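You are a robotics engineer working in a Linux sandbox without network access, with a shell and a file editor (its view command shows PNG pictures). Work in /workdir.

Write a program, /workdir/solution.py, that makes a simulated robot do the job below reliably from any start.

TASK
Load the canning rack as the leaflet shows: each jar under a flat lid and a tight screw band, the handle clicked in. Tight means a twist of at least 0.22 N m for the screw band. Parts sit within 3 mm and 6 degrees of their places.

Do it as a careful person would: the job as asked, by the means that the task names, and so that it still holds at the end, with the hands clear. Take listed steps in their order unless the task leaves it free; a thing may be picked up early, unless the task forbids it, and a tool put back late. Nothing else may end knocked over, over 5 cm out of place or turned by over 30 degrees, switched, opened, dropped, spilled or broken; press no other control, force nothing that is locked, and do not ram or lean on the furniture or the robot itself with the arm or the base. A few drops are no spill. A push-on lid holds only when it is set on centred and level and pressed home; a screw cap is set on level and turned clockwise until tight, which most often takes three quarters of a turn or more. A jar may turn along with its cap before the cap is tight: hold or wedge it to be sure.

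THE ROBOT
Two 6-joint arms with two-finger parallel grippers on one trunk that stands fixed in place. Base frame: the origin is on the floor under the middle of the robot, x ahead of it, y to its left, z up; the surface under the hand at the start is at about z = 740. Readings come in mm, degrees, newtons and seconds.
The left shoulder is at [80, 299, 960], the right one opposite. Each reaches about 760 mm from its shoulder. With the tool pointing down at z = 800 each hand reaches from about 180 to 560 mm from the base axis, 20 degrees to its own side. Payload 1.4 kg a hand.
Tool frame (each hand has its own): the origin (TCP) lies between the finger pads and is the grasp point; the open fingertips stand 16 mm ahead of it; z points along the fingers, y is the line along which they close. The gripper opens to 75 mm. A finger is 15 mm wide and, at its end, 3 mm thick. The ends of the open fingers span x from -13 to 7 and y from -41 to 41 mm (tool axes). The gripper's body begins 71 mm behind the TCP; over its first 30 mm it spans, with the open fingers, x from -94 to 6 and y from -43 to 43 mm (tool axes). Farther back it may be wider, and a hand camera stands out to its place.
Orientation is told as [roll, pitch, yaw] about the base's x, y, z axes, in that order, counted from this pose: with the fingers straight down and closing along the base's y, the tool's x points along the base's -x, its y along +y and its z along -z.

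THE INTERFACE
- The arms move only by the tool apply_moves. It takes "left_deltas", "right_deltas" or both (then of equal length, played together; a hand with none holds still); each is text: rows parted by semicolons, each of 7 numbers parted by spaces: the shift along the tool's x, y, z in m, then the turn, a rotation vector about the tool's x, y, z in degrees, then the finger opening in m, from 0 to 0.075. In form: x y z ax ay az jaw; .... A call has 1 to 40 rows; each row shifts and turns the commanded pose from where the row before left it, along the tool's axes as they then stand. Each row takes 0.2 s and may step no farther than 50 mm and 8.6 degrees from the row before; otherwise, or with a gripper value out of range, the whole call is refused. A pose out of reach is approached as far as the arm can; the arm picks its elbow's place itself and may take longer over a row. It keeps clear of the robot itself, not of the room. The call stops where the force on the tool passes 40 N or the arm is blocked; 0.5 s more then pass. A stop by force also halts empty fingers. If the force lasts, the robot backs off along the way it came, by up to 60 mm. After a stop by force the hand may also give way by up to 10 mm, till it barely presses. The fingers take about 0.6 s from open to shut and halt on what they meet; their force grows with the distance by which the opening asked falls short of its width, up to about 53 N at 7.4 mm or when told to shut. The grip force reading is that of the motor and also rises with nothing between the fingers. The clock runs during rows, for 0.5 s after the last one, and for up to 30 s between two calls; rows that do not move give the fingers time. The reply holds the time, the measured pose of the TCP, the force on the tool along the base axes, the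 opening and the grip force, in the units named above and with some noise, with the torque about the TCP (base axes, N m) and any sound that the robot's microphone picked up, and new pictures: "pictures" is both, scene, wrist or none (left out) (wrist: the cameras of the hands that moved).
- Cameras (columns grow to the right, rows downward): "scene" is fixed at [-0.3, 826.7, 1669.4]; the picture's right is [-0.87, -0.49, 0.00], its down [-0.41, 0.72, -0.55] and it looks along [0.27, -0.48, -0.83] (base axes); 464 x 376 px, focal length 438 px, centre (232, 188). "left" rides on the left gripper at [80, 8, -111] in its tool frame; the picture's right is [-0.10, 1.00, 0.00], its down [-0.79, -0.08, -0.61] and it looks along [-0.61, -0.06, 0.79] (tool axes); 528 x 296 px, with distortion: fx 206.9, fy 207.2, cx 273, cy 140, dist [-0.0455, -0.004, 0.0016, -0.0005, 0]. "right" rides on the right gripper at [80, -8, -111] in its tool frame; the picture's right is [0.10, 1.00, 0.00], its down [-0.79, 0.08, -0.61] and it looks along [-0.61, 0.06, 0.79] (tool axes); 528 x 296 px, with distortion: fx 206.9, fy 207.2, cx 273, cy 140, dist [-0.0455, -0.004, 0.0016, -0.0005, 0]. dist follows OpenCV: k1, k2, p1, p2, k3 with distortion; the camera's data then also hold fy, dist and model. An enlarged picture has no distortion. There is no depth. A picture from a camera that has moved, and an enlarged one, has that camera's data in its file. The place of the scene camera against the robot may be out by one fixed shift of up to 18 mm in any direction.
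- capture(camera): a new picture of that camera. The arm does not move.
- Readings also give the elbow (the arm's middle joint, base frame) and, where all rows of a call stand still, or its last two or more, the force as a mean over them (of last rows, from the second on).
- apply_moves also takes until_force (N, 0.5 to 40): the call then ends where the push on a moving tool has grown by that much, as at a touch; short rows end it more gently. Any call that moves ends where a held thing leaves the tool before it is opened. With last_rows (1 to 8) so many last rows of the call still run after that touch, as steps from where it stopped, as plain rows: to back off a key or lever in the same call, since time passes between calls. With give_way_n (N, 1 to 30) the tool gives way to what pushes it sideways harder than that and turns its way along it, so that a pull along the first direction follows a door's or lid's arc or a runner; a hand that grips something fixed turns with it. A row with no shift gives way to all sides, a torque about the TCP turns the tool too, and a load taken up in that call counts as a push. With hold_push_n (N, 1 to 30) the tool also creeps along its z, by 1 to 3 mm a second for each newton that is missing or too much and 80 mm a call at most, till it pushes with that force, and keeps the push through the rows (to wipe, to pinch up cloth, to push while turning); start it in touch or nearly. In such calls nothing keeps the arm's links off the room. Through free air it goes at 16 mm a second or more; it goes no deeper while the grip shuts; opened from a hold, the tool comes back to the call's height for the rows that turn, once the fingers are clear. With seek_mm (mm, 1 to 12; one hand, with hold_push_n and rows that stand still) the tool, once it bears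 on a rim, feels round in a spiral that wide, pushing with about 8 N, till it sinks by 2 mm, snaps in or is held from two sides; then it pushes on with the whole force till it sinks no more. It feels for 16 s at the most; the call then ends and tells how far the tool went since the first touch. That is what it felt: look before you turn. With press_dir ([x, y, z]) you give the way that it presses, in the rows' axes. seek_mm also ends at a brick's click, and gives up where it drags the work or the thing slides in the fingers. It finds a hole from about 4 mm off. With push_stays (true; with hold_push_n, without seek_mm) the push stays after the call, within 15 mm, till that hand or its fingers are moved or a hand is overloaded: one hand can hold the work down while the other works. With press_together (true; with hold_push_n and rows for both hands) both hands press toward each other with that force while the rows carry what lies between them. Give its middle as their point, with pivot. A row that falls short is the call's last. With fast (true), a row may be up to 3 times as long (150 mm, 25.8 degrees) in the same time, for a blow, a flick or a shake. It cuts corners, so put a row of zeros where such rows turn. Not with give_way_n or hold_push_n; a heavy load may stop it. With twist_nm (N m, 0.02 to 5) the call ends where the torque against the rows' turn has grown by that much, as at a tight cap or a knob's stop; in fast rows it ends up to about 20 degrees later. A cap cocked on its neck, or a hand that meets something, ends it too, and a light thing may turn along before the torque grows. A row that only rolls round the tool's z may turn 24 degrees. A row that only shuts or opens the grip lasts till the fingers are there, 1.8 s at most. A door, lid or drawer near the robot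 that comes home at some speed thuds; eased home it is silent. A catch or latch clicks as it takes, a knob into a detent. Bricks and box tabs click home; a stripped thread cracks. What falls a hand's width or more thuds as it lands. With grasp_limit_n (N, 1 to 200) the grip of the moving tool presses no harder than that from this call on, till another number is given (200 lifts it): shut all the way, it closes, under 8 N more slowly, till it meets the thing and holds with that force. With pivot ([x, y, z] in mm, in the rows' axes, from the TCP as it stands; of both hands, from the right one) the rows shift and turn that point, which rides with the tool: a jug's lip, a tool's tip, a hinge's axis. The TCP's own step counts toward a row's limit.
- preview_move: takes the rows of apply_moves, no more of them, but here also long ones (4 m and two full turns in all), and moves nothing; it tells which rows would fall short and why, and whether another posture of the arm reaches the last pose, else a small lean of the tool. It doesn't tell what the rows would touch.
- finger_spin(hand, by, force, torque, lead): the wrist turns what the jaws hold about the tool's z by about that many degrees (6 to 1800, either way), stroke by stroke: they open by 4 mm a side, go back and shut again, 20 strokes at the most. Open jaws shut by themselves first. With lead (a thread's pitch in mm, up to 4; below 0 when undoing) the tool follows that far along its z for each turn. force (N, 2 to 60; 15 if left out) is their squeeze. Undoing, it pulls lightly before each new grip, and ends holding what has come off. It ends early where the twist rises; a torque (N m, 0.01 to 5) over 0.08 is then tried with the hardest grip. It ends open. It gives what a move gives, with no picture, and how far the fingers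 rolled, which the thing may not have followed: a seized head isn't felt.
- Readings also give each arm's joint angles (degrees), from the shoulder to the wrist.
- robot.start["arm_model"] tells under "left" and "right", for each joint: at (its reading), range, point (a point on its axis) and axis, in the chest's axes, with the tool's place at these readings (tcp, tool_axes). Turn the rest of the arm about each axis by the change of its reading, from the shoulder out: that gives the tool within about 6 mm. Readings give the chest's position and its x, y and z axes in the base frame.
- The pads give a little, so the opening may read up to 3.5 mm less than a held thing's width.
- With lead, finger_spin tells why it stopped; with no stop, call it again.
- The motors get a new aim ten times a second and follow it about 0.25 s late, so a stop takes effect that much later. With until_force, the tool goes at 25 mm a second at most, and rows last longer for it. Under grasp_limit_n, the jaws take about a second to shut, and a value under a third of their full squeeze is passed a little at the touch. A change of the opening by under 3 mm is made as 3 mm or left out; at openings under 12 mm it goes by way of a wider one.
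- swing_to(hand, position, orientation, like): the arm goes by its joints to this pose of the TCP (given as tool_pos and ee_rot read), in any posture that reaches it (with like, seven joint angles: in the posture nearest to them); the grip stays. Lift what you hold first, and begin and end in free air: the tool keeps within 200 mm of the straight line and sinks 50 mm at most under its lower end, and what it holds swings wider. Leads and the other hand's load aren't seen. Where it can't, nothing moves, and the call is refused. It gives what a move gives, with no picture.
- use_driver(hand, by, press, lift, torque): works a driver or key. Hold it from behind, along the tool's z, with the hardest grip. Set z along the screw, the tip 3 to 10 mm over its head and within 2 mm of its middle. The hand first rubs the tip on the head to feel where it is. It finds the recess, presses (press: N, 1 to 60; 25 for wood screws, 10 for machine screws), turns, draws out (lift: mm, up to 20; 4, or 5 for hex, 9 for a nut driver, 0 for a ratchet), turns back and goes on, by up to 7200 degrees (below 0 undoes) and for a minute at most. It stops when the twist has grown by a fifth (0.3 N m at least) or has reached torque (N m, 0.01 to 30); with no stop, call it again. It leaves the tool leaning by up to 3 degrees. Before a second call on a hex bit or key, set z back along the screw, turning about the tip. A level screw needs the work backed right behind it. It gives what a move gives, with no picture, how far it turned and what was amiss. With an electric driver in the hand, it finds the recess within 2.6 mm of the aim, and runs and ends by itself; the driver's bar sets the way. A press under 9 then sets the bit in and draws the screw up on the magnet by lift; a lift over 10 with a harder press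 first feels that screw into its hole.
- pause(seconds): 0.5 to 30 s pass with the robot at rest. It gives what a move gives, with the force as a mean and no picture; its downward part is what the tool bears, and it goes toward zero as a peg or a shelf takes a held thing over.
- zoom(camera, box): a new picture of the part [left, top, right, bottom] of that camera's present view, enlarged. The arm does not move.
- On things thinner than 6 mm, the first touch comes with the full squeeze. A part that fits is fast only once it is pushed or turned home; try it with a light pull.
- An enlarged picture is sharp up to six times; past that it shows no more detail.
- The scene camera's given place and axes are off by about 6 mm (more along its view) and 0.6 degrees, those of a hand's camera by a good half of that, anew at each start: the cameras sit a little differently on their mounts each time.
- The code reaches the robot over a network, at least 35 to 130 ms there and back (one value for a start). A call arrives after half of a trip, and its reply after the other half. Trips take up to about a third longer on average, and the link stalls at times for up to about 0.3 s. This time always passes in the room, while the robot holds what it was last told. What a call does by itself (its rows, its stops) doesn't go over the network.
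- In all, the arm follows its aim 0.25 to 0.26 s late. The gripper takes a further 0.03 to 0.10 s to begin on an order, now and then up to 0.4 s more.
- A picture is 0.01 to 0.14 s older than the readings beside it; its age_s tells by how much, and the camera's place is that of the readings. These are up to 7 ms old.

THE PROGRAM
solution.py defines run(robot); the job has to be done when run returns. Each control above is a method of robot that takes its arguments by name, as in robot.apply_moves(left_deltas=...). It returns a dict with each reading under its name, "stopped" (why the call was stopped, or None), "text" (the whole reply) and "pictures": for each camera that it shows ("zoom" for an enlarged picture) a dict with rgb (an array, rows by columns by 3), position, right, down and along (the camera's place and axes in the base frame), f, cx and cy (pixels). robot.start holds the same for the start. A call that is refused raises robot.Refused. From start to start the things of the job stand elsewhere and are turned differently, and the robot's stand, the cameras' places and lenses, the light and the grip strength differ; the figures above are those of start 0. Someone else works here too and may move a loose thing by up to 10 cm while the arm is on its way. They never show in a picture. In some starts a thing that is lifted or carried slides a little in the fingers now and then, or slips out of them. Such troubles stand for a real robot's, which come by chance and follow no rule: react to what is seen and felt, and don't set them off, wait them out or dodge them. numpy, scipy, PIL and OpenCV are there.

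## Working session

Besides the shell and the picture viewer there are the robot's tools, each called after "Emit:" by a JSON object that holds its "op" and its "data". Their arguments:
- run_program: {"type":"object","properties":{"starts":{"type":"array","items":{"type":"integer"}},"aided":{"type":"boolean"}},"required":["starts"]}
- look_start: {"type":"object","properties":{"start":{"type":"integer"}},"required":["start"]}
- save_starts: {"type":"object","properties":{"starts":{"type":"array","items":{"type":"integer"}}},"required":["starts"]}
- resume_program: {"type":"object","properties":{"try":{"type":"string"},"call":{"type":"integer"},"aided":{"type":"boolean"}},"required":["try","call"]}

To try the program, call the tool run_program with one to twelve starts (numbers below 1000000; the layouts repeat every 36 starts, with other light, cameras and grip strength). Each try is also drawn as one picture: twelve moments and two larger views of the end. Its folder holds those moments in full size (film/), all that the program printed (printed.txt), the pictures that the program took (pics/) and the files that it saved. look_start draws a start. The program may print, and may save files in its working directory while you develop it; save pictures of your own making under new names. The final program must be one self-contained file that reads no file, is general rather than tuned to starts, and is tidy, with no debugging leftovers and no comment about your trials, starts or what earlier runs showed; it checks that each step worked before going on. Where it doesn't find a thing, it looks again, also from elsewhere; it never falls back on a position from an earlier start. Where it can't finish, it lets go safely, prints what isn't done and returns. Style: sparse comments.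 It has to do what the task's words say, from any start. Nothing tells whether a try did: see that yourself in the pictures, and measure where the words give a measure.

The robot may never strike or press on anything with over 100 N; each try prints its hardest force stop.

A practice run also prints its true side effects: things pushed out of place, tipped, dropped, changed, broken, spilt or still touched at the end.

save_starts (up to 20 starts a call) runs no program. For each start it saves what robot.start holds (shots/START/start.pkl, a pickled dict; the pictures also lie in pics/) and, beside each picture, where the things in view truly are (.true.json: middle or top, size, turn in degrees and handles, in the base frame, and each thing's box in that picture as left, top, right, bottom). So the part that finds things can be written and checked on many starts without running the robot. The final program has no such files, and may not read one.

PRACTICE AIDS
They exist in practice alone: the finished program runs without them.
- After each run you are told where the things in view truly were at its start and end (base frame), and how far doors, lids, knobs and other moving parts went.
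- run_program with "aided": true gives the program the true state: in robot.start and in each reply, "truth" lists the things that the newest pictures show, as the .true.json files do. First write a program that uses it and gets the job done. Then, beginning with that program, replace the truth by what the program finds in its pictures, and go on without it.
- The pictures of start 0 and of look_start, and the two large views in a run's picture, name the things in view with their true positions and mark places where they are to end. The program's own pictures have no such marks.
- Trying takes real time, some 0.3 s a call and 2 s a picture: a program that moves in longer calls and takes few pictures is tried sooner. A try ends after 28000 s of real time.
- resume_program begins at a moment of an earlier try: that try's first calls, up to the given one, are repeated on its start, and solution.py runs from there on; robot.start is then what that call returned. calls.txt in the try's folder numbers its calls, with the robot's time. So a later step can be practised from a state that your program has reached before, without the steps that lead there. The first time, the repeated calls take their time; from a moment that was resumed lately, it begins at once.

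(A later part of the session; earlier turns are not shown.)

```bash
cd /workdir/dev; cat pl.py; cat st.py; sed -n '/^650 /,/^693 /p' ../runs/026_start7/notes.txt | cut -c1-200; python3 pl.py 026:7 3 0.8 657 658 660 661 662 664 665 666
```

```text
from tools import *
# pl.py run[:start] cols scale [from to] : wrist/zoom pictures of a log, labelled with call numbers
a=sys.argv[1].split(':'); L=loadlog((int(a[0]),int(a[1])) if len(a)>1 else int(a[0]))
sel=sys.argv[4:]
def want(n):
    if not sel: return True
    for s in sel:
        if '-' in s:
            x,y=s.split('-')
            if int(x)<=n<=int(y): return True
        elif int(s)==n: return True
ims=[]
for n,name,kw,r in L[1:]:
    for c,p in r['pictures'].items():
        if (c!='scene' or sel) and want(n):
            im=rgb(p)['rgb'].copy(); cv2.putText(im,str(n),(4,16),0,.55,(0,255,255),2); ims.append(im)
show(ims[:30],int(sys.argv[2]),float(sys.argv[3]))
"""Loads the program's state at a saved moment, without a robot: from st import *; job=at(run,start,call)"""
import os,sys,pickle,glob
from tools import loadlog,rgb,show
os.makedirs('/tmp/st',exist_ok=True); _cwd=os.getcwd()
_src=''.join(open('/workdir/dev/'+f).read() for f in 'm_geo.py m_vis.py m_arm.py m_job.py m_work.py m_dev.py'.split())
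os.chdir('/tmp/st'); exec(compile(_src,'solution','exec')); os.chdir(_cwd)
np.set_printoptions(precision=2,suppress=True,linewidth=170)
class _R:
    class Refused(Exception): pass
    _n=0; clock=0; truth=[]
def at(run,s,n):
    f=open('/workdir/runs/%03d_start%d/states.pkl'%(run,s),'rb'); st=None
    while True:
        try: m,x=pickle.load(f)
        except EOFError: break
        if m<=n: st=x
    r=_R(); L=loadlog((run,s)); r.start=L[0][3]
    for p in r.start['pictures'].values(): rgb(p)
    job=Job(r); job.restore(st); job.L=L
    return job
def view_at(job,n,hand='left'):
    e=job.L[n]; note=e[3]['note']; p=rgb(list(e[3]['pictures'].values())[0]); arm=getattr(job,hand)
    v=View(p,*note['camera']); old=arm.pose; arm.pose=lambda *a: note['pose']; arm.width=note['width']; v=arm.blinded(v); del arm.pose
    return v
650 896s hold [-0.9 0.0 7.5] [-0.2 0.1 5.7] 0.92 [-1.6 0.5 -0.0]
   identify lid [482.1 312.5 822.3] [1.6 -1.9 -0.6] share 1.01/0.5 lean [0.9 2.0 0.0]
650 896s target lid [1.6 -1.9 -0.6] 2.14 (481 316 821 -129 0)
654 902s hook 0.00 9.90 [-0.20 -0.56 -1.17] 59.30
655 903s   drawn [-4.9 0.6 -1.8]
656 905s   level [-7.2 0.7 -3.7]
657 906s   wiggled [-7.2 -0.5 -3.8]
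658 906s hold [-0.2 0.1 5.7] [-0.4 0.1 6.2] 0.95 [0.3 -4.8 -0.0]
659 906s   depth 4.17 4.86 (jar (478 315 786 42 4) band (564 327 818 78 0) rel 36.00 rack (531 248 759 7 0))
662 908s   lifted [3.7 0.4 0.9] (jar (477 315 802 42 4) band (564 327 818 78 0) rel 36.00 rack (531 248 759 7 0))
662 908s travel 1 12.14 4.75
664 910s hold [-0.4 0.1 6.2] [-1.0 0.0 7.2] 0.92 [-1.5 0.7 -0.0]
   identify lid [465.8 316.0 826.1] [-14.7 1.7 3.2] share 0.61/0.85 lean [-4.4 -8.4 0.0]
664 910s travel 1 38.21 24
666 913s track 3 [-0.71 -1.23 -0.11] 746.89
666 913s travel 1 37.95 24
668 915s hold [-1.0 0.0 7.2] [-1.3 -0.0 7.5] 0.88 [-1.5 1.1 0.0]
   identify lid [469.0 315.5 818.1] [-11.5 1.2 -4.9] share 0.76/0.85 lean [3.5 2.1 0.3]
668 915s travel 1 37.88 24
670 918s track 3 [-1.05 -0.96 -0.05] 747.02
670 918s travel 1 39.08 24
672 921s hold [-1.3 -0.0 7.5] [-1.1 -0.0 7.3] 0.91 [-1.6 1.7 -0.0]
   identify lid [470.1 315.4 817.4] [-10.5 1.1 -5.5] share 0.69/0.85 lean [-2.7 -0.3 -0.3]
672 921s travel 1 39.48 24
674 924s track 4 [-0.63 -0.65 -0.17] 747.31
674 924s travel 1 100.55 24
676 926s track 3 [-0.95 -0.07 0.17] 746.86
676 926s travel 1 82.16 24
   identify band [480.5 314.3 828.7] [0.00 0.00 0.00] share 0.00/0.85 lean [0.00 0.00 0.00]
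   identify lid [465.1 314.1 825.3] [-15.4 -0.2 2.4] share 0.72/0.85 lean [0.3 4.4 0.0]
   identify jar [480.5 314.3 820.7] [0.00 0.00 0.00] share 0.00/0.85 lean [0.00 0.00 0.00]
678 928s travel 1 79.24 24
   identify band [470.4 307.6 830.0] [-10.2 -6.8 1.2] share 0.30/0.85 lean [6.7 -0.8 -0.1]
   identify lid [471.8 305.2 825.0] [-8.7 -9.1 2.0] share 0.65/0.85 lean [5.6 0.4 0.1]
   identify jar [470.6 302.2 820.9] [-9.9 -12.2 0.2] share 0.19/0.5 lean [-0.00 -0.00 0.00]
680 931s travel 1 77.05 24
   identify band [470.4 321.7 829.1] [-10.2 7.3 0.3] share 0.33/0.85 lean [-13.2 -16.0 -0.5]
   identify lid [472.0 320.3 824.6] [-8.5 6.0 1.7] share 0.62/0.85 lean [5.4 -1.1 -0.2]
   identify jar [470.8 323.7 820.3] [-9.7 9.3 -0.4] share 0.22/0.5 lean [0.00 0.00 0.00]
682 936s review 2 3 (0 0 0)
682 936s TROUBLE the band can't be lined up with its jar
684 939s == 2 (5 5 0 3 5 5)
684 939s travel 1 20.67 19.67
693 958s put down band [405.2 -17.8 764.0] [-16.3 -3.5 66.2]
```

```bash
cd /workdir; for s in 1 2 4 6 9 10 13 16 17 18 38; do echo "=== $s"; grep -E "TROUBLE|review|!!|pinch|hook|drawn|level|wiggled|  depth|lifted|tight |put down|==" runs/026_start$s/notes.txt | sed -E 's/rack \([0-9 -]*\)//' | cut -c1-170 | grep -vE "== [0-5] \([01 ]*\)" | awk '!(/== /)' ; done > /tmp/all026.txt; wc /tmp/all026.txt; sed -n '/=== 16/,/=== 17/p' /tmp/all026.txt
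```

```text
  393  4899 24097 /tmp/all026.txt
=== 16
59 !! apply_moves stopped in row 4 (left hand): the held thing left the tool; the commanded pose is now the measured one ['stopped in row 4 (left hand): the held thing le
60 98s TROUBLE the left arm stopped: stopped in row 4 (left hand): the held thing left the tool; the commanded pose is now the measured one
205 336s put down jar [385.7 397.4 824.0] [0.5 1.0 -3.0]
255 410s pinch -4.86 30 [1.38 0.15 1.29]
378 586s hook 0.00 37.44 [0.1 -0.0 -3.9] 58.68
379 587s   drawn [-1.8 0.1 -4.5]
380 589s   level [-3.7 1.0 -5.7]
382 589s   depth 5.41 3.96 (jar (586 153 785 102 4) band (584 154 824 21 4) rel -81.00 )
400 618s TROUBLE the fingers missed the band on its jar
445 !! apply_moves None ["left hand out of reach, approached as far as the arm can: row 1 (row 1: the arm can't take that pose from this posture; short by 0.0 mm and 3.0 
466 705s tight ([-1.0 1.5 -2.1] 0.18) (jar (589 152 784 8 0) band (589 152 818 -81 0) rel -89.00 )
480 728s hook 0.00 33.63 [1.2 1.8 -4.3] 61.38
481 730s   drawn [-3.7 0.2 -4.5]
482 732s   level [-5.5 -1.0 -6.3]
484 732s   depth 6.18 3.40 (jar (586 237 785 -15 3) band (584 237 824 119 3) rel 134.00 )
580 841s tight ([-1.2 3.9 -2.3] 0.46) (jar (589 239 784 -50 0) band (589 239 818 77 0) rel 127.00 )
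599 872s hook 0.00 9.81 [0.1 2.1 -4.4] 51.05
600 873s   drawn [-2.9 0.6 -3.3]
601 875s   level [-4.7 1.7 -6.0]
603 875s   depth 5.78 1.76 (jar (514 108 785 16 2) band (514 107 824 -78 2) rel -94.00 )
684 977s tight ([-2.8 1.2 -1.5] 0.20) (jar (513 111 784 -131 0) band (513 111 818 127 0) rel -102.00 )
703 1010s put down band [410.4 -66.2 764.0] [1.4 -3.7 0.4]
721 1042s hook 0.00 14.44 [-0.04 0.62 -0.27] 54.61
722 1043s   drawn [-6.1 1.0 -5.1]
723 1045s   level [-10.5 1.3 -5.0]
725 1045s   depth 5.04 7.15 (jar (513 278 786 29 7) band (589 237 818 76 0) rel 47.00 )
728 1047s   lifted [3.3 0.4 0.7] (jar (512 278 800 29 6) band (589 237 818 76 0) rel 47.00 )
748 1088s review 1 3 (0 0 0)
748 1088s TROUBLE the band can't be lined up with its jar
759 1110s put down band [410.4 -66.2 764.0] [-18.7 4.2 67.8]
818 1185s TROUBLE the lying jar is out of reach
=== 17
```

View /workdir/dev/sheet.png

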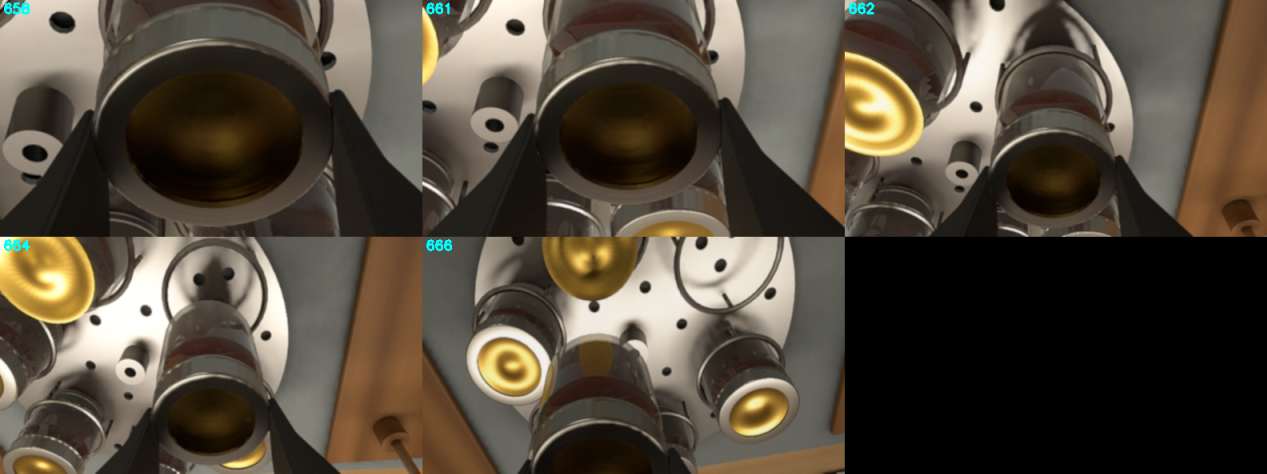

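```bash
cd /workdir; sed -n '/=== 1$/,/=== 16/p' /tmp/all026.txt | cut -c1-150
```

```text
=== 1
174 277s put down jar [340.7 462.8 824.0] [-0.9 -1.2 -1.9]
302 462s hook 0.00 45.45 [1.4 -1.7 -4.0] 93.00
303 463s   drawn [-3.0 -1.8 -3.9]
304 465s   level [-5.6 -1.0 -5.8]
306 465s   depth 5.42 4.48 (jar (532 285 786 34 4) band (530 287 825 -48 4) rel -82.00 )
345 526s tight ([-0.50 0.80 -0.77] 0.47) (jar (536 283 784 -23 0) band (536 283 818 -111 0) rel -88.00 )
358 546s hook 0.00 43.62 [-0.3 -0.5 -2.5] 96.29
359 547s   drawn [-1.1 -0.9 -2.8]
360 549s   level [-2.3 -0.5 -5.5]
362 549s   depth 5.23 2.50 (jar (519 201 785 -19 2) band (536 283 818 -111 0) rel -92.00 )
407 615s tight ([-3.8 2.8 -0.5] 0.41) (jar (519 201 784 -77 0) band (536 283 818 -111 0) rel -34.00 )
423 638s hook 0.00 39.13 [0.8 -1.2 -2.8] 109.40
424 640s   drawn [-1.8 -0.3 -3.1]
425 641s   level [-3.1 -0.3 -5.5]
427 641s   depth 5.25 3.28 (jar (466 339 785 53 3) band (464 338 824 177 3) rel 124.00 )
464 700s tight ([-1.34 1.39 -0.92] 0.31) (jar (469 337 784 9 0) band (469 337 818 124 0) rel 115.00 )
479 722s hook 0.00 20.26 [-1.5 -1.0 -2.6] 82.57
480 723s   drawn [-3.9 -0.1 -3.1]
481 725s   level [-5.3 -0.1 -5.5]
483 725s   depth 5.87 3.20 (jar (439 170 785 172 3) band (437 171 824 -18 3) rel 170.00 )
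531 793s tight ([-0.7 1.8 -1.1] 0.94) (jar (442 171 784 107 0) band (442 171 818 -91 0) rel 162.00 )
541 815s put down band [500.9 49.1 764.0] [-0.70 0.79 -0.10]
556 841s hook 0.00 14.83 [0.50 0.38 -0.28] 100.00
557 843s   drawn [-3.3 -0.8 -2.5]
558 844s   level [-4.6 -0.6 -4.7]
560 844s   depth 4.99 3.24 (jar (387 308 785 -108 3) band (469 337 818 124 0) rel -128.00 )
607 909s tight ([-1.04 0.79 -1.23] 0.44) (jar (390 306 784 -178 0) band (469 337 818 124 0) rel -58.00 )
622 934s put down band [500.9 49.1 764.0] [0.35 -0.89 0.20]
646 973s hook 0.00 24.62 [-0.3 1.2 -2.2] 113.72
647 974s   drawn [-1.7 0.3 -3.9]
648 976s   level [-2.8 0.8 -6.3]
650 976s   depth 6.04 2.40 (jar (373 225 785 32 2) band (442 171 818 -91 0) rel -123.00 )
690 1038s tight ([-0.34 1.17 -0.64] 1.17) (jar (377 224 784 -21 0) band (442 171 818 -91 0) rel -70.00 )
=== 2
285 426s hook 0.00 43.59 [-0.5 -1.4 -3.9] 46.10
286 427s   drawn [-2.5 -0.3 -2.3]
287 429s   level [-5.9 -0.7 -5.1]
289 429s   depth 4.68 5.21 (jar (654 221 786 -167 5) band (516 -29 757 -95 0) rel 72.00 )
292 431s   lifted [4.5 0.3 0.8] (jar (659 222 784 -168 0) band (516 -29 757 -95 0) rel 73.00 )
292 431s TROUBLE the band can't reach its place as it is held
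297 439s put down band [617.9 28.5 764.0] [2.2 -1.8 2.1]
315 462s hook 0.00 43.07 [1.8 -0.3 3.5] 43.08
316 463s   drawn [1.8 -0.2 4.9]
318 463s   depth -5.34 8.97 (jar (656 221 784 -168 0) band (516 -29 757 -95 0) rel 73.00 )
321 466s   lifted [4.3 0.3 1.0] (jar (656 221 784 -168 0) band (516 -29 757 -95 0) rel 73.00 )
329 476s hook 0.00 42.63 [0.3 -0.7 -3.6] 42.56
330 477s   drawn [0.1 -0.6 -2.0]
331 479s   level [-2.4 -0.9 -5.6]
333 479s   depth 5.30 2.88 (jar (655 222 785 -168 2) band (516 -29 757 -95 0) rel 73.00 )
664 959s TROUBLE the band does not go down its thread
673 973s TROUBLE the fingers missed the band on its jar
702 1006s TROUBLE the fingers missed the band on its jar
808 !! apply_moves None ["left hand out of reach, approached as far as the arm can: row 2 (row 2: the arm can't take that pose from this posture; shor
827 1168s tight ([-1.17 1.29 -0.04] 0.43) (jar (657 222 784 -167 0) band (516 -29 757 -95 0) rel 72.00 )
841 1191s hook 0.00 40.22 [1.9 -0.8 5.4] 49.03
842 1192s   drawn [2.5 0.2 6.8]
844 1192s   depth -7.04 8.46 (jar (646 307 784 -38 0) band (648 307 834 -45 9) rel -7.00 )
847 1194s   lifted [4.2 0.3 1.0] (jar (646 307 784 -38 0) band (650 307 857 -45 9) rel -7.00 )
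852 1201s hook 0.00 39.71 [2.0 -1.1 -2.8] 45.97
853 1202s   drawn [0.0 -0.9 -2.6]
854 1204s   level [-2.2 -0.9 -5.8]
856 1204s   depth 5.53 2.68 (jar (645 307 785 -40 2) band (644 307 824 -45 2) rel -5.00 )
873 !! apply_moves stopped in row 3 (left hand): the arm was blocked; the commanded pose is now the measured one ['stopped in row 3 (left hand): the a
874 1230s TROUBLE the left arm stopped: stopped in row 3 (left hand): the arm was blocked; the commanded pose is now the measured one
989 1355s tight ([-3.9 4.0 -0.2] 0.60) (jar (645 308 784 -156 0) band (645 308 818 -170 0) rel -14.00 )
1003 1375s hook 0.00 33.95 [0.9 0.7 -1.7] 57.05
1004 1377s   drawn [-0.74 -0.52 -0.38]
1005 1378s   level [-2.5 0.2 -4.5]
1007 1378s   depth 4.39 2.18 (jar (586 172 785 -115 1) band (585 173 824 49 2) rel 164.00 )
1100 1491s tight ([-3.2 2.7 -0.3] 0.86) (jar (586 173 784 108 0) band (586 173 818 -94 0) rel 158.00 )
1163 1610s hook 0.00 29.78 [-0.2 0.1 -3.3] 63.52
1164 1612s   drawn [-3.0 -0.7 -2.7]
1165 1613s   level [-5.5 -0.5 -5.7]
1167 1613s   depth 5.69 3.92 (jar (566 339 785 166 3) band (564 339 824 -177 3) rel 17.00 )
1244 1704s tight ([-1.3 1.2 -1.8] 0.52) (jar (570 341 784 93 0) band (570 341 818 102 0) rel 9.00 )
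=== 4
172 268s put down jar [349.2 398.7 824.0] [-2.0 1.2 -1.3]
320 472s hook 0.00 44.28 [-0.3 1.1 -2.6] 102.82
321 474s   drawn [-4.4 0.4 -3.3]
322 475s   level [-4.9 1.2 -5.6]
324 475s   depth 5.34 1.98 (jar (493 167 784 -70 1) band (490 -2 757 -53 0) rel 17.00 )
372 542s tight ([-3.4 2.3 -0.1] 0.40) (jar (493 166 784 -142 0) band (490 -2 757 -53 0) rel 89.00 )
386 565s hook 0.00 45.39 [1.4 1.1 3.6] 113.98
387 566s   drawn [2.5 1.8 2.8]
389 566s   depth -3.01 8.94 (jar (481 251 784 -14 0) band (484 251 832 22 9) rel 36.00 )
392 568s   lifted [4.3 0.3 1.0] (jar (481 251 784 -14 0) band (485 251 854 22 10) rel 36.00 )
400 578s hook 0.00 45.32 [0.1 -0.2 -2.7] 113.85
401 580s   drawn [-1.3 1.6 -3.5]
402 581s   level [-1.7 -1.3 -5.8]
404 581s   depth 5.57 2.32 (jar (479 250 785 -15 2) band (478 251 824 22 2) rel 37.00 )
447 645s tight ([-1.14 0.15 -0.58] 0.27) (jar (482 249 784 -74 0) band (482 249 818 -43 0) rel 31.00 )
463 668s hook 0.00 30.19 [-1.8 0.2 -2.5] 96.82
464 669s   drawn [-2.5 -0.4 -3.1]
465 670s   level [-4.2 0.1 -6.1]
467 670s   depth 5.90 2.21 (jar (427 113 785 26 1) band (426 113 824 91 2) rel 65.00 )
514 736s tight ([-0.1 2.8 -0.8] 1.05) (jar (429 114 784 -39 0) band (429 114 818 17 0) rel 56.00 )
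529 758s hook 0.00 19.46 [0.35 0.47 -0.68] 103.28
530 759s   drawn [-4.2 2.8 -3.2]
531 761s   level [-5.0 0.4 -6.2]
533 761s   depth 6.10 1.24 (jar (399 280 784 -170 1) band (399 280 823 -36 1) rel 134.00 )
577 823s tight ([-2.9 0.5 -1.2] 0.87) (jar (400 278 784 124 0) band (400 278 818 -111 0) rel 125.00 )
591 847s put down band [490.9 -3.9 764.0] [1.2 2.3 1.1]
614 881s hook 0.00 20.64 [-2.0 -0.1 -3.3] 109.79
615 883s   drawn [-4.0 -1.9 -4.0]
616 884s   level [-4.5 0.2 -6.6]
618 884s   depth 6.55 1.42 (jar (347 143 784 104 1) band (429 114 818 17 0) rel -87.00 )
665 952s tight ([-0.02 -0.31 -0.29] 0.60) (jar (351 142 784 45 0) band (429 114 818 17 0) rel -28.00 )
697 1007s hook 0.00 43.67 [4.6 1.6 3.2] 145.51
698 1009s   drawn [1.33 1.15 -0.74]
699 1010s   level [2.8 0.4 -1.2]
700 1012s   wiggled [3.9 0.5 -0.9]
702 1012s   depth 0.85 6.16 (jar (338 226 785 163 1) band (401 278 818 -111 0) rel 86.00 )
705 1014s   lifted [4.2 0.3 1.0] (jar (334 227 784 163 0) band (401 278 818 -111 0) rel 86.00 )
711 !! apply_moves stopped in row 4 (left hand): the force on the tool passed its limit at 40 N (the readings are from after the stop); the commanded 
712 1023s TROUBLE the left arm stopped: stopped in row 4 (left hand): the force on the tool passed its limit at 40 N (the readings are from after the 
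719 1035s pinch -7.87 10 [-0.21 0.59 1.25]
725 1044s TROUBLE the band has slipped out
918 1317s TROUBLE no band is to be seen
=== 6
182 283s pinch -6.11 20 [-1.10 0.09 -0.88]
193 299s pinch 6.70 15 [1.06 -0.47 0.47]
199 307s pinch 5.21 20 [0.80 0.76 1.24]
200 !! apply_moves stopped in row 1 (left hand): the held thing left the tool; the commanded pose is now the measured one ['stopped in row 1 (left han
201 310s TROUBLE the left arm stopped: stopped in row 1 (left hand): the held thing left the tool; the commanded pose is now the measured one
244 369s pinch -3.42 10 [-0.8 0.1 -1.6]
270 405s pinch 2.87 10 [-0.27 -0.22 0.10]
271 !! apply_moves stopped in row 1 (left hand): the held thing left the tool; the commanded pose is now the measured one ['stopped in row 1 (left han
272 407s TROUBLE the left arm stopped: stopped in row 1 (left hand): the held thing left the tool; the commanded pose is now the measured one
291 436s pinch -4.29 10 [0.3 -1.0 1.6]
324 487s pinch 0.79 10 [-0.40 0.85 0.71]
=== 9
182 276s pinch 6.34 10 [-0.09 0.63 0.75]
203 309s pinch 1.19 10 [-0.52 1.00 0.15]
229 344s pinch -5.69 10 [0.98 0.36 1.45]
276 408s pinch -1.67 10 [-0.13 1.09 0.24]
303 442s pinch -6.57 10 [-0.99 0.39 -0.54]
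322 470s hook 180.00 40.84 [-1.7 0.5 6.4] 109.05
323 471s   drawn [-5.5 2.5 4.1]
325 471s   depth -4.11 10.20 (jar (508 213 784 3 0) band (480 25 757 176 0) rel 173.00 )
328 474s   lifted [4.5 0.3 0.9] (jar (508 213 784 3 0) band (480 25 757 176 0) rel 173.00 )
334 484s put down band [353.0 -13.3 764.0] [1.3 1.7 0.3]
344 498s pinch 6.53 10 [0.6 0.5 1.7]
360 521s hook 180.00 34.16 [-0.1 -0.5 6.1] 117.20
361 522s   drawn [-6.8 0.9 4.9]
363 522s   depth -5.10 10.92 (jar (509 213 784 4 0) band (480 25 757 176 0) rel 172.00 )
366 525s   lifted [4.4 0.3 1.0] (jar (509 213 784 4 0) band (480 25 757 176 0) rel 172.00 )
372 534s put down band [566.1 20.5 764.0] [-1.31 1.30 1.31]
382 548s pinch -6.81 10 [-0.57 -0.31 1.21]
403 578s hook 180.00 33.74 [3.5 0.2 1.9] 116.69
404 579s   drawn [-0.3 -1.1 -2.0]
405 581s   level [-2.4 0.1 -4.3]
406 582s   wiggled [-2.9 -0.2 -3.7]
408 582s   depth 3.69 2.67 (jar (510 213 785 3 3) band (480 25 757 176 0) rel 173.00 )
411 585s   lifted [4.4 0.3 1.0] (jar (505 213 784 2 0) band (480 25 757 176 0) rel 174.00 )
419 596s hook 180.00 37.15 [-0.87 -0.02 1.31] 105.93
420 597s   drawn [-4.7 2.4 -1.0]
421 599s   level [-6.6 2.5 -6.6]
423 599s   depth 6.42 2.78 (jar (507 214 785 1 3) band (480 25 757 176 0) rel 175.00 )
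519 709s tight ([-3.0 -0.0 -1.8] 0.13) (jar (506 214 784 -156 0) band (480 25 757 176 0) rel -28.00 )
536 734s hook 180.00 29.24 [3.9 -0.7 0.4] 111.95
537 735s   drawn [-0.3 0.1 -2.6]
538 737s   level [-1.5 0.5 -4.4]
539 738s   wiggled [-1.8 -0.9 -3.9]
541 738s   depth 3.78 2.12 (jar (512 297 785 -11 2) band (514 297 824 -143 2) rel -132.00 )
544 741s   lifted [4.0 0.3 0.2] (jar (510 297 806 -11 3) band (512 297 845 -143 3) rel -132.00 )
600 803s tight ([0.1 -3.1 -1.2] 0.56) (jar (510 296 784 -33 0) band (510 296 820 -46 0) rel -13.00 )
617 829s hook 180.00 20.11 [3.8 -1.3 -0.7] 116.05
618 830s   drawn [-1.0 -0.1 -3.1]
619 832s   level [-2.6 -0.4 -5.6]
621 832s   depth 5.84 1.15 (jar (434 170 785 -145 1) band (435 170 824 -164 1) rel -19.00 )
716 943s tight ([-1.6 0.2 -2.8] 0.74) (jar (433 174 784 62 0) band (433 174 818 35 0) rel -27.00 )
732 966s hook 180.00 19.04 [-0.5 1.3 5.5] 118.15
733 967s   drawn [-7.2 -1.7 4.4]
735 967s   depth -4.55 8.05 (jar (439 341 784 53 0) band (445 342 833 -145 8) rel 162.00 )
738 970s   lifted [4.3 0.3 1.0] (jar (439 341 784 53 0) band (445 342 859 -144 8) rel 163.00 )
743 978s put down band [481.2 25.6 764.0] [0.7 1.9 0.6]
751 990s pinch -6.33 10 [0.15 0.53 1.10]
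773 1020s hook 180.00 14.42 [-0.5 0.7 6.2] 112.28
774 1022s   drawn [-8.7 -1.1 4.4]
776 1022s   depth -4.46 8.94 (jar (440 342 784 53 0) band (447 345 833 -145 9) rel 162.00 )
779 1024s   lifted [4.2 0.3 1.0] (jar (440 342 784 53 0) band (446 345 860 -145 9) rel 162.00 )
784 1032s put down band [481.2 25.6 764.0] [0.3 1.6 0.5]
793 1046s pinch -1.11 10 [-0.04 -0.43 -0.38]
800 1056s pinch -6.51 10 [-0.05 0.31 -0.43]
808 1067s pinch 5.52 10 [-1.07 0.29 0.28]
825 1093s hook 180.00 14.36 [-1.9 -0.4 7.0] 113.16
826 1094s   drawn [-7.2 -1.0 6.3]
828 1094s   depth -6.52 9.37 (jar (439 343 784 50 0) band (444 344 834 -146 9) rel 164.00 )
831 1096s   lifted [4.3 0.3 1.1] (jar (439 343 784 50 0) band (443 344 860 -146 9) rel 164.00 )
839 1106s hook 180.00 16.48 [-0.2 0.1 6.1] 115.16
840 1108s   drawn [-0.1 -0.4 5.7]
842 1108s   depth -5.74 9.55 (jar (439 343 784 50 0) band (440 342 834 -146 9) rel 164.00 )
845 1110s   lifted [4.3 0.3 1.1] (jar (439 343 784 50 0) band (439 342 861 -146 9) rel 164.00 )
851 1117s hook 180.00 17.20 [-0.4 0.7 4.9] 115.98
852 1118s   drawn [-7.9 -1.7 2.8]
854 1118s   depth -3.08 11.01 (jar (439 343 784 50 0) band (446 343 832 -146 11) rel 164.00 )
857 1121s   lifted [4.3 0.3 1.0] (jar (439 343 784 50 0) band (445 343 857 -146 11) rel 164.00 )
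862 1129s put down band [481.6 26.3 764.0] [-0.14 1.06 0.32]
870 1142s pinch 1.22 10 [-0.80 0.20 -0.18]
888 1169s hook 180.00 14.76 [-1.2 0.5 5.6] 111.70
889 1170s   drawn [-1.8 0.1 4.5]
891 1170s   depth -4.91 7.11 (jar (440 342 784 52 0) band (441 342 833 -147 7) rel 161.00 )
894 1172s   lifted [4.3 0.3 1.1] (jar (440 342 784 52 0) band (440 342 859 -147 7) rel 161.00 )
902 1182s hook 180.00 17.98 [-0.3 -1.6 5.4] 115.80
903 1184s   drawn [-6.5 -1.8 3.1]
905 1184s   depth -3.18 10.97 (jar (440 342 784 52 0) band (446 345 832 -147 11) rel 161.00 )
908 1186s   lifted [4.4 0.3 1.0] (jar (440 342 784 52 0) band (446 345 859 -147 11) rel 161.00 )
913 1194s put down band [482.4 27.7 764.0] [0.10 1.46 0.33]
921 1207s pinch 3.37 10 [-0.73 0.69 -0.06]
930 1220s pinch -2.71 10 [-0.4 -0.4 1.6]
=== 10
157 256s put down jar [281.4 399.1 824.0] [-0.01 -0.49 -0.14]
311 464s hook 0.00 40.03 [-0.3 0.4 -2.9] 90.72
312 465s   drawn [-1.8 -0.1 -3.0]
313 467s   level [-4.4 0.7 -5.8]
315 467s   depth 5.65 0.49 (jar (535 195 784 -135 0) band (410 -12 757 37 0) rel 172.00 )
354 528s tight ([-2.6 -0.5 -1.0] 0.29) (jar (536 193 784 174 0) band (410 -12 757 37 0) rel -137.00 )
373 556s hook 0.00 40.12 [1.0 -1.1 -3.0] 92.19
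374 558s   drawn [-0.9 -0.4 -3.3]
375 559s   level [-3.9 -0.7 -5.9]
377 559s   depth 5.58 1.00 (jar (502 117 784 -44 0) band (502 117 823 -150 1) rel -106.00 )
425 625s tight ([-2.0 2.8 -0.7] 0.30) (jar (503 118 784 -107 0) band (503 118 818 140 0) rel -113.00 )
436 642s hook 0.00 24.34 [0.1 -0.2 -2.6] 86.56
437 644s   drawn [-1.8 -0.3 -3.1]
438 646s   level [-5.0 -0.1 -5.9]
440 646s   depth 5.68 0.59 (jar (483 262 784 -111 0) band (483 262 823 -137 0) rel -26.00 )
474 700s tight ([-2.5 -1.0 -0.8] 0.10) (jar (484 262 784 -157 0) band (484 262 818 169 0) rel -34.00 )
489 721s hook 0.00 10.10 [0.1 -0.2 -2.2] 67.53
490 722s   drawn [-1.7 -0.2 -2.6]
491 724s   level [-8.1 -1.0 -5.8]
493 724s   depth 6.11 2.04 (jar (418 107 785 24 2) band (417 107 824 50 2) rel 26.00 )
541 789s tight ([0.4 1.8 -1.0] 0.57) (jar (421 106 784 -47 0) band (421 106 818 -29 0) rel 18.00 )
557 815s put down band [421.6 -62.8 764.0] [-0.9 -1.4 -3.1]
573 842s hook 0.00 14.99 [-0.2 -1.2 -2.4] 99.31
574 844s   drawn [-0.3 0.2 -3.0]
575 845s   level [-4.5 -0.8 -6.0]
577 845s   depth 6.26 0.56 (jar (400 253 784 -113 0) band (484 262 818 169 0) rel -78.00 )
632 916s tight ([-2.1 -1.7 -1.2] 0.69) (jar (400 250 784 173 0) band (484 262 818 169 0) rel -4.00 )
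658 955s put down band [413.1 -40.6 764.0] [-0.3 0.4 -2.9]
677 985s hook 0.00 9.22 [-0.3 -0.9 -2.3] 94.63
678 987s   drawn [-1.2 -0.3 -3.0]
679 988s   level [-5.1 -0.4 -6.3]
681 988s   depth 6.67 0.54 (jar (367 173 784 -33 0) band (421 106 818 -28 0) rel 5.00 )
724 1051s tight ([-0.04 1.48 -1.48] 0.32) (jar (369 174 784 -95 0) band (421 106 818 -28 0) rel 67.00 )
=== 13
=== 16
```

```bash
cd /workdir; sed -n '/=== 17$/,$p' /tmp/all026.txt | cut -c1-150
```

```text
=== 17
54 !! apply_moves stopped in row 1 (left hand): the held thing left the tool; the commanded pose is now the measured one ['stopped in row 1 (left hand
55 86s TROUBLE the left arm stopped: stopped in row 1 (left hand): the held thing left the tool; the commanded pose is now the measured one
305 447s TROUBLE the fingers missed the band
325 476s hook 0.00 44.41 [-0.14 0.48 -0.06] 115.55
326 478s   drawn [-3.7 0.7 -3.0]
327 479s   level [-5.1 0.8 -4.9]
329 479s   depth 4.59 4.25 (jar (463 265 785 122 4) band (403 99 757 -9 0) rel -131.00 )
428 592s tight ([-3.5 -0.6 -2.1] 0.33) (jar (463 265 784 -35 0) band (403 99 757 -9 0) rel 26.00 )
440 609s TROUBLE the fingers missed the band
459 636s hook 0.00 27.34 [-1.6 0.8 -1.6] 96.90
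460 637s   drawn [-3.2 0.3 -2.5]
461 639s   level [-5.5 -0.0 -4.4]
462 641s   wiggled [-5.3 0.7 -3.9]
464 641s   depth 3.59 3.73 (jar (446 348 785 -49 3) band (403 99 757 -9 0) rel 40.00 )
467 643s   lifted [4.2 0.1 0.1] (jar (445 348 805 -49 3) band (403 99 757 -9 0) rel 40.00 )
513 711s tight ([0.2 -2.0 -2.3] 0.43) (jar (449 346 784 -110 0) band (403 99 757 -9 0) rel 101.00 )
525 731s hook 0.00 20.16 [-1.06 -0.80 -1.32] 98.67
526 732s   drawn [-2.3 -0.3 -2.5]
527 734s   level [-4.5 -0.1 -4.3]
528 736s   wiggled [-4.4 -0.6 -3.9]
530 736s   depth 4.15 3.12 (jar (399 209 785 120 3) band (397 210 824 150 3) rel 30.00 )
533 738s   lifted [4.1 0.0 0.1] (jar (398 209 803 120 3) band (397 210 842 150 3) rel 30.00 )
577 802s tight ([-0.7 -1.2 -2.3] 0.50) (jar (403 209 784 58 0) band (403 209 818 81 0) rel 23.00 )
589 822s hook 0.00 9.56 [1.6 0.8 0.2] 96.33
590 823s   drawn [-2.5 0.9 -0.2]
591 825s   level [-2.9 0.5 2.1]
592 826s   wiggled [-2.8 -0.1 2.3]
594 826s   depth -0.91 0.72 (jar (366 374 784 60 0) band (368 374 830 91 1) rel 31.00 )
597 829s   lifted [3.8 0.2 1.0] (jar (366 374 784 60 0) band (367 374 854 91 1) rel 31.00 )
603 836s hook 0.00 11.07 [-1.42 0.04 -1.38] 99.48
604 838s   drawn [-1.9 0.1 -2.4]
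605 839s   level [-3.2 -0.4 -4.3]
606 841s   wiggled [-3.4 -1.2 -4.1]
608 841s   depth 4.42 3.39 (jar (366 374 785 61 3) band (364 373 824 91 3) rel 30.00 )
706 963s tight ([-0.2 -2.7 -2.2] 1.10) (jar (368 373 784 76 0) band (368 373 818 98 0) rel 22.00 )
719 982s hook 0.00 9.63 [0.34 0.13 0.07] 110.61
720 984s   drawn [-3.8 -1.8 -2.9]
721 985s   level [-6.6 -1.3 -3.9]
722 987s   wiggled [-6.6 -1.1 -3.7]
724 987s   depth 4.22 4.08 (jar (319 236 785 165 4) band (316 236 824 8 4) rel -157.00 )
727 989s   lifted [3.5 0.0 0.1] (jar (317 236 805 165 3) band (315 236 844 8 3) rel -157.00 )
764 1050s tight ([-1.3 -4.1 -2.1] 0.75) (jar (322 234 784 117 0) band (322 234 818 -48 0) rel -165.00 )
797 1101s put down band [400.4 96.9 764.0] [3.2 -1.1 -2.0]
813 1128s hook 0.00 9.38 [-0.5 -0.3 -1.6] 116.44
814 1129s   drawn [-2.7 0.2 -2.4]
815 1131s   level [-4.1 -0.1 -4.6]
817 1131s   depth 5.12 3.11 (jar (302 318 785 84 3) band (368 373 818 98 0) rel 14.00 )
866 1199s tight ([-0.6 -2.9 -1.3] 0.19) (jar (305 317 784 17 0) band (368 373 818 98 0) rel 81.00 )
=== 18
183 293s put down jar [347.6 450.9 824.0] [6.3 3.5 2.5]
316 480s hook 0.00 34.26 [0.6 -0.0 -2.8] 48.76
317 481s   drawn [-4.3 0.7 -4.6]
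318 482s   level [-9.4 2.2 -5.4]
320 482s   depth 4.99 5.82 (jar (613 255 786 115 6) band (502 65 757 0 0) rel -115.00 )
323 485s   lifted [4.2 0.3 1.0] (jar (618 255 784 116 0) band (502 65 757 0 0) rel -116.00 )
328 494s put down band [404.5 -100.3 764.0] [-2.1 -2.0 0.6]
340 511s pinch 8.78 34 [-1.6 0.3 -4.8]
346 520s pinch 2.25 25 [1.17 -0.15 1.19]
366 548s hook 0.00 34.27 [-1.3 -0.6 -4.3] 48.71
367 550s   drawn [-3.8 0.3 -4.1]
368 552s   level [-5.9 -0.4 -6.5]
370 552s   depth 6.20 2.18 (jar (614 255 785 113 2) band (613 256 824 -42 2) rel -155.00 )
440 649s tight ([-0.6 -3.2 -1.0] 0.05) (jar (616 253 784 52 0) band (616 253 818 -110 0) rel -162.00 )
450 666s hook 0.00 29.72 [0.8 -1.2 -2.4] 47.79
451 668s   drawn [-2.7 -0.1 -2.4]
452 670s   level [-5.3 -0.5 -5.3]
454 670s   depth 5.19 1.49 (jar (580 178 784 -31 1) band (616 253 818 -110 0) rel -79.00 )
538 772s tight ([-1.4 -3.2 -1.1] 0.15) (jar (583 176 784 -175 0) band (616 253 818 -110 0) rel 65.00 )
552 796s hook 0.00 9.79 [1.1 -32.0 4.6] 26.88
553 797s   drawn [-9.0 0.5 -10.5]
554 798s   level [-18.3 -8.3 2.2]
555 800s   wiggled [-19.1 -7.0 1.5]
557 800s   depth -1.43 0.90 (jar (565 322 784 -23 0) band (576 307 833 119 1) rel 142.00 )
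560 802s   lifted [4.3 0.1 0.2] (jar (565 322 784 -23 0) band (576 307 855 119 1) rel 142.00 )
574 825s review 1 4 (3 3 3)
574 825s TROUBLE the band does not show on its jar
586 841s pinch 1.76 15 [2.8 1.4 8.5]
598 856s pinch 1.58 15 [-0.1 -0.5 8.3]
608 870s pinch 86.45 10 [0.73 -0.48 1.17]
620 885s pinch -83.88 10 [-2.5 0.2 -3.5]
623 890s TROUBLE the lid stays askew on its jar
634 906s pinch -85.78 10 [1.5 0.3 1.7]
643 919s pinch -0.74 15 [0.51 -0.98 1.48]
654 933s pinch -5.41 15 [3.0 -3.3 4.3]
655 !! apply_moves stopped in row 1 (left hand): the held thing left the tool; the commanded pose is now the measured one ['stopped in row 1 (left han
656 935s TROUBLE the left arm stopped: stopped in row 1 (left hand): the held thing left the tool; the commanded pose is now the measured one
663 944s pinch -5.71 15 [-0.67 -0.55 0.45]
670 954s pinch -0.40 15 [0.42 0.10 0.58]
676 962s pinch -5.32 15 [0.12 0.80 1.43]
692 988s hook 0.00 10.30 [1.36 -0.56 -1.13] 40.30
693 989s   drawn [-5.4 0.8 -2.2]
694 991s   level [-5.9 1.9 -6.4]
696 991s   depth 6.56 1.41 (jar (566 321 784 -21 1) band (567 321 823 5 1) rel 26.00 )
736 1053s tight ([-0.3 2.4 0.2] 0.20) (jar (568 323 784 -71 0) band (568 323 818 -52 0) rel 19.00 )
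749 1077s put down band [408.8 -8.5 764.0] [3.1 2.2 4.1]
767 1107s hook 0.00 10.71 [-0.6 0.3 -2.3] 42.80
768 1108s   drawn [-4.5 0.6 -2.4]
769 1110s   level [-5.9 1.3 -5.2]
771 1110s   depth 5.89 2.03 (jar (495 168 785 136 2) band (616 253 818 -110 0) rel 114.00 )
821 1180s tight ([-1.1 1.1 -1.7] 0.58) (jar (498 168 784 64 0) band (616 253 818 -110 0) rel -174.00 )
832 1203s put down band [409.4 -9.0 764.0] [1.2 1.5 2.1]
848 1231s hook 0.00 10.27 [0.6 0.2 -1.5] 65.13
849 1232s   drawn [-6.5 1.4 -2.0]
850 1234s   level [-7.4 0.5 -4.7]
852 1234s   depth 5.01 2.98 (jar (479 314 785 -164 3) band (567 323 818 -52 0) rel 112.00 )
898 1301s tight ([-1.46 0.62 0.13] 0.12) (jar (482 312 784 129 0) band (567 323 818 -52 0) rel 179.00 )
960 1389s TROUBLE no band is to be seen
1024 1480s TROUBLE no band is to be seen
1088 1570s TROUBLE no band is to be seen
1152 1660s TROUBLE no band is to be seen
1216 1750s TROUBLE no band is to be seen
1280 1840s TROUBLE no band is to be seen
1344 1931s TROUBLE no band is to be seen
=== 38
```

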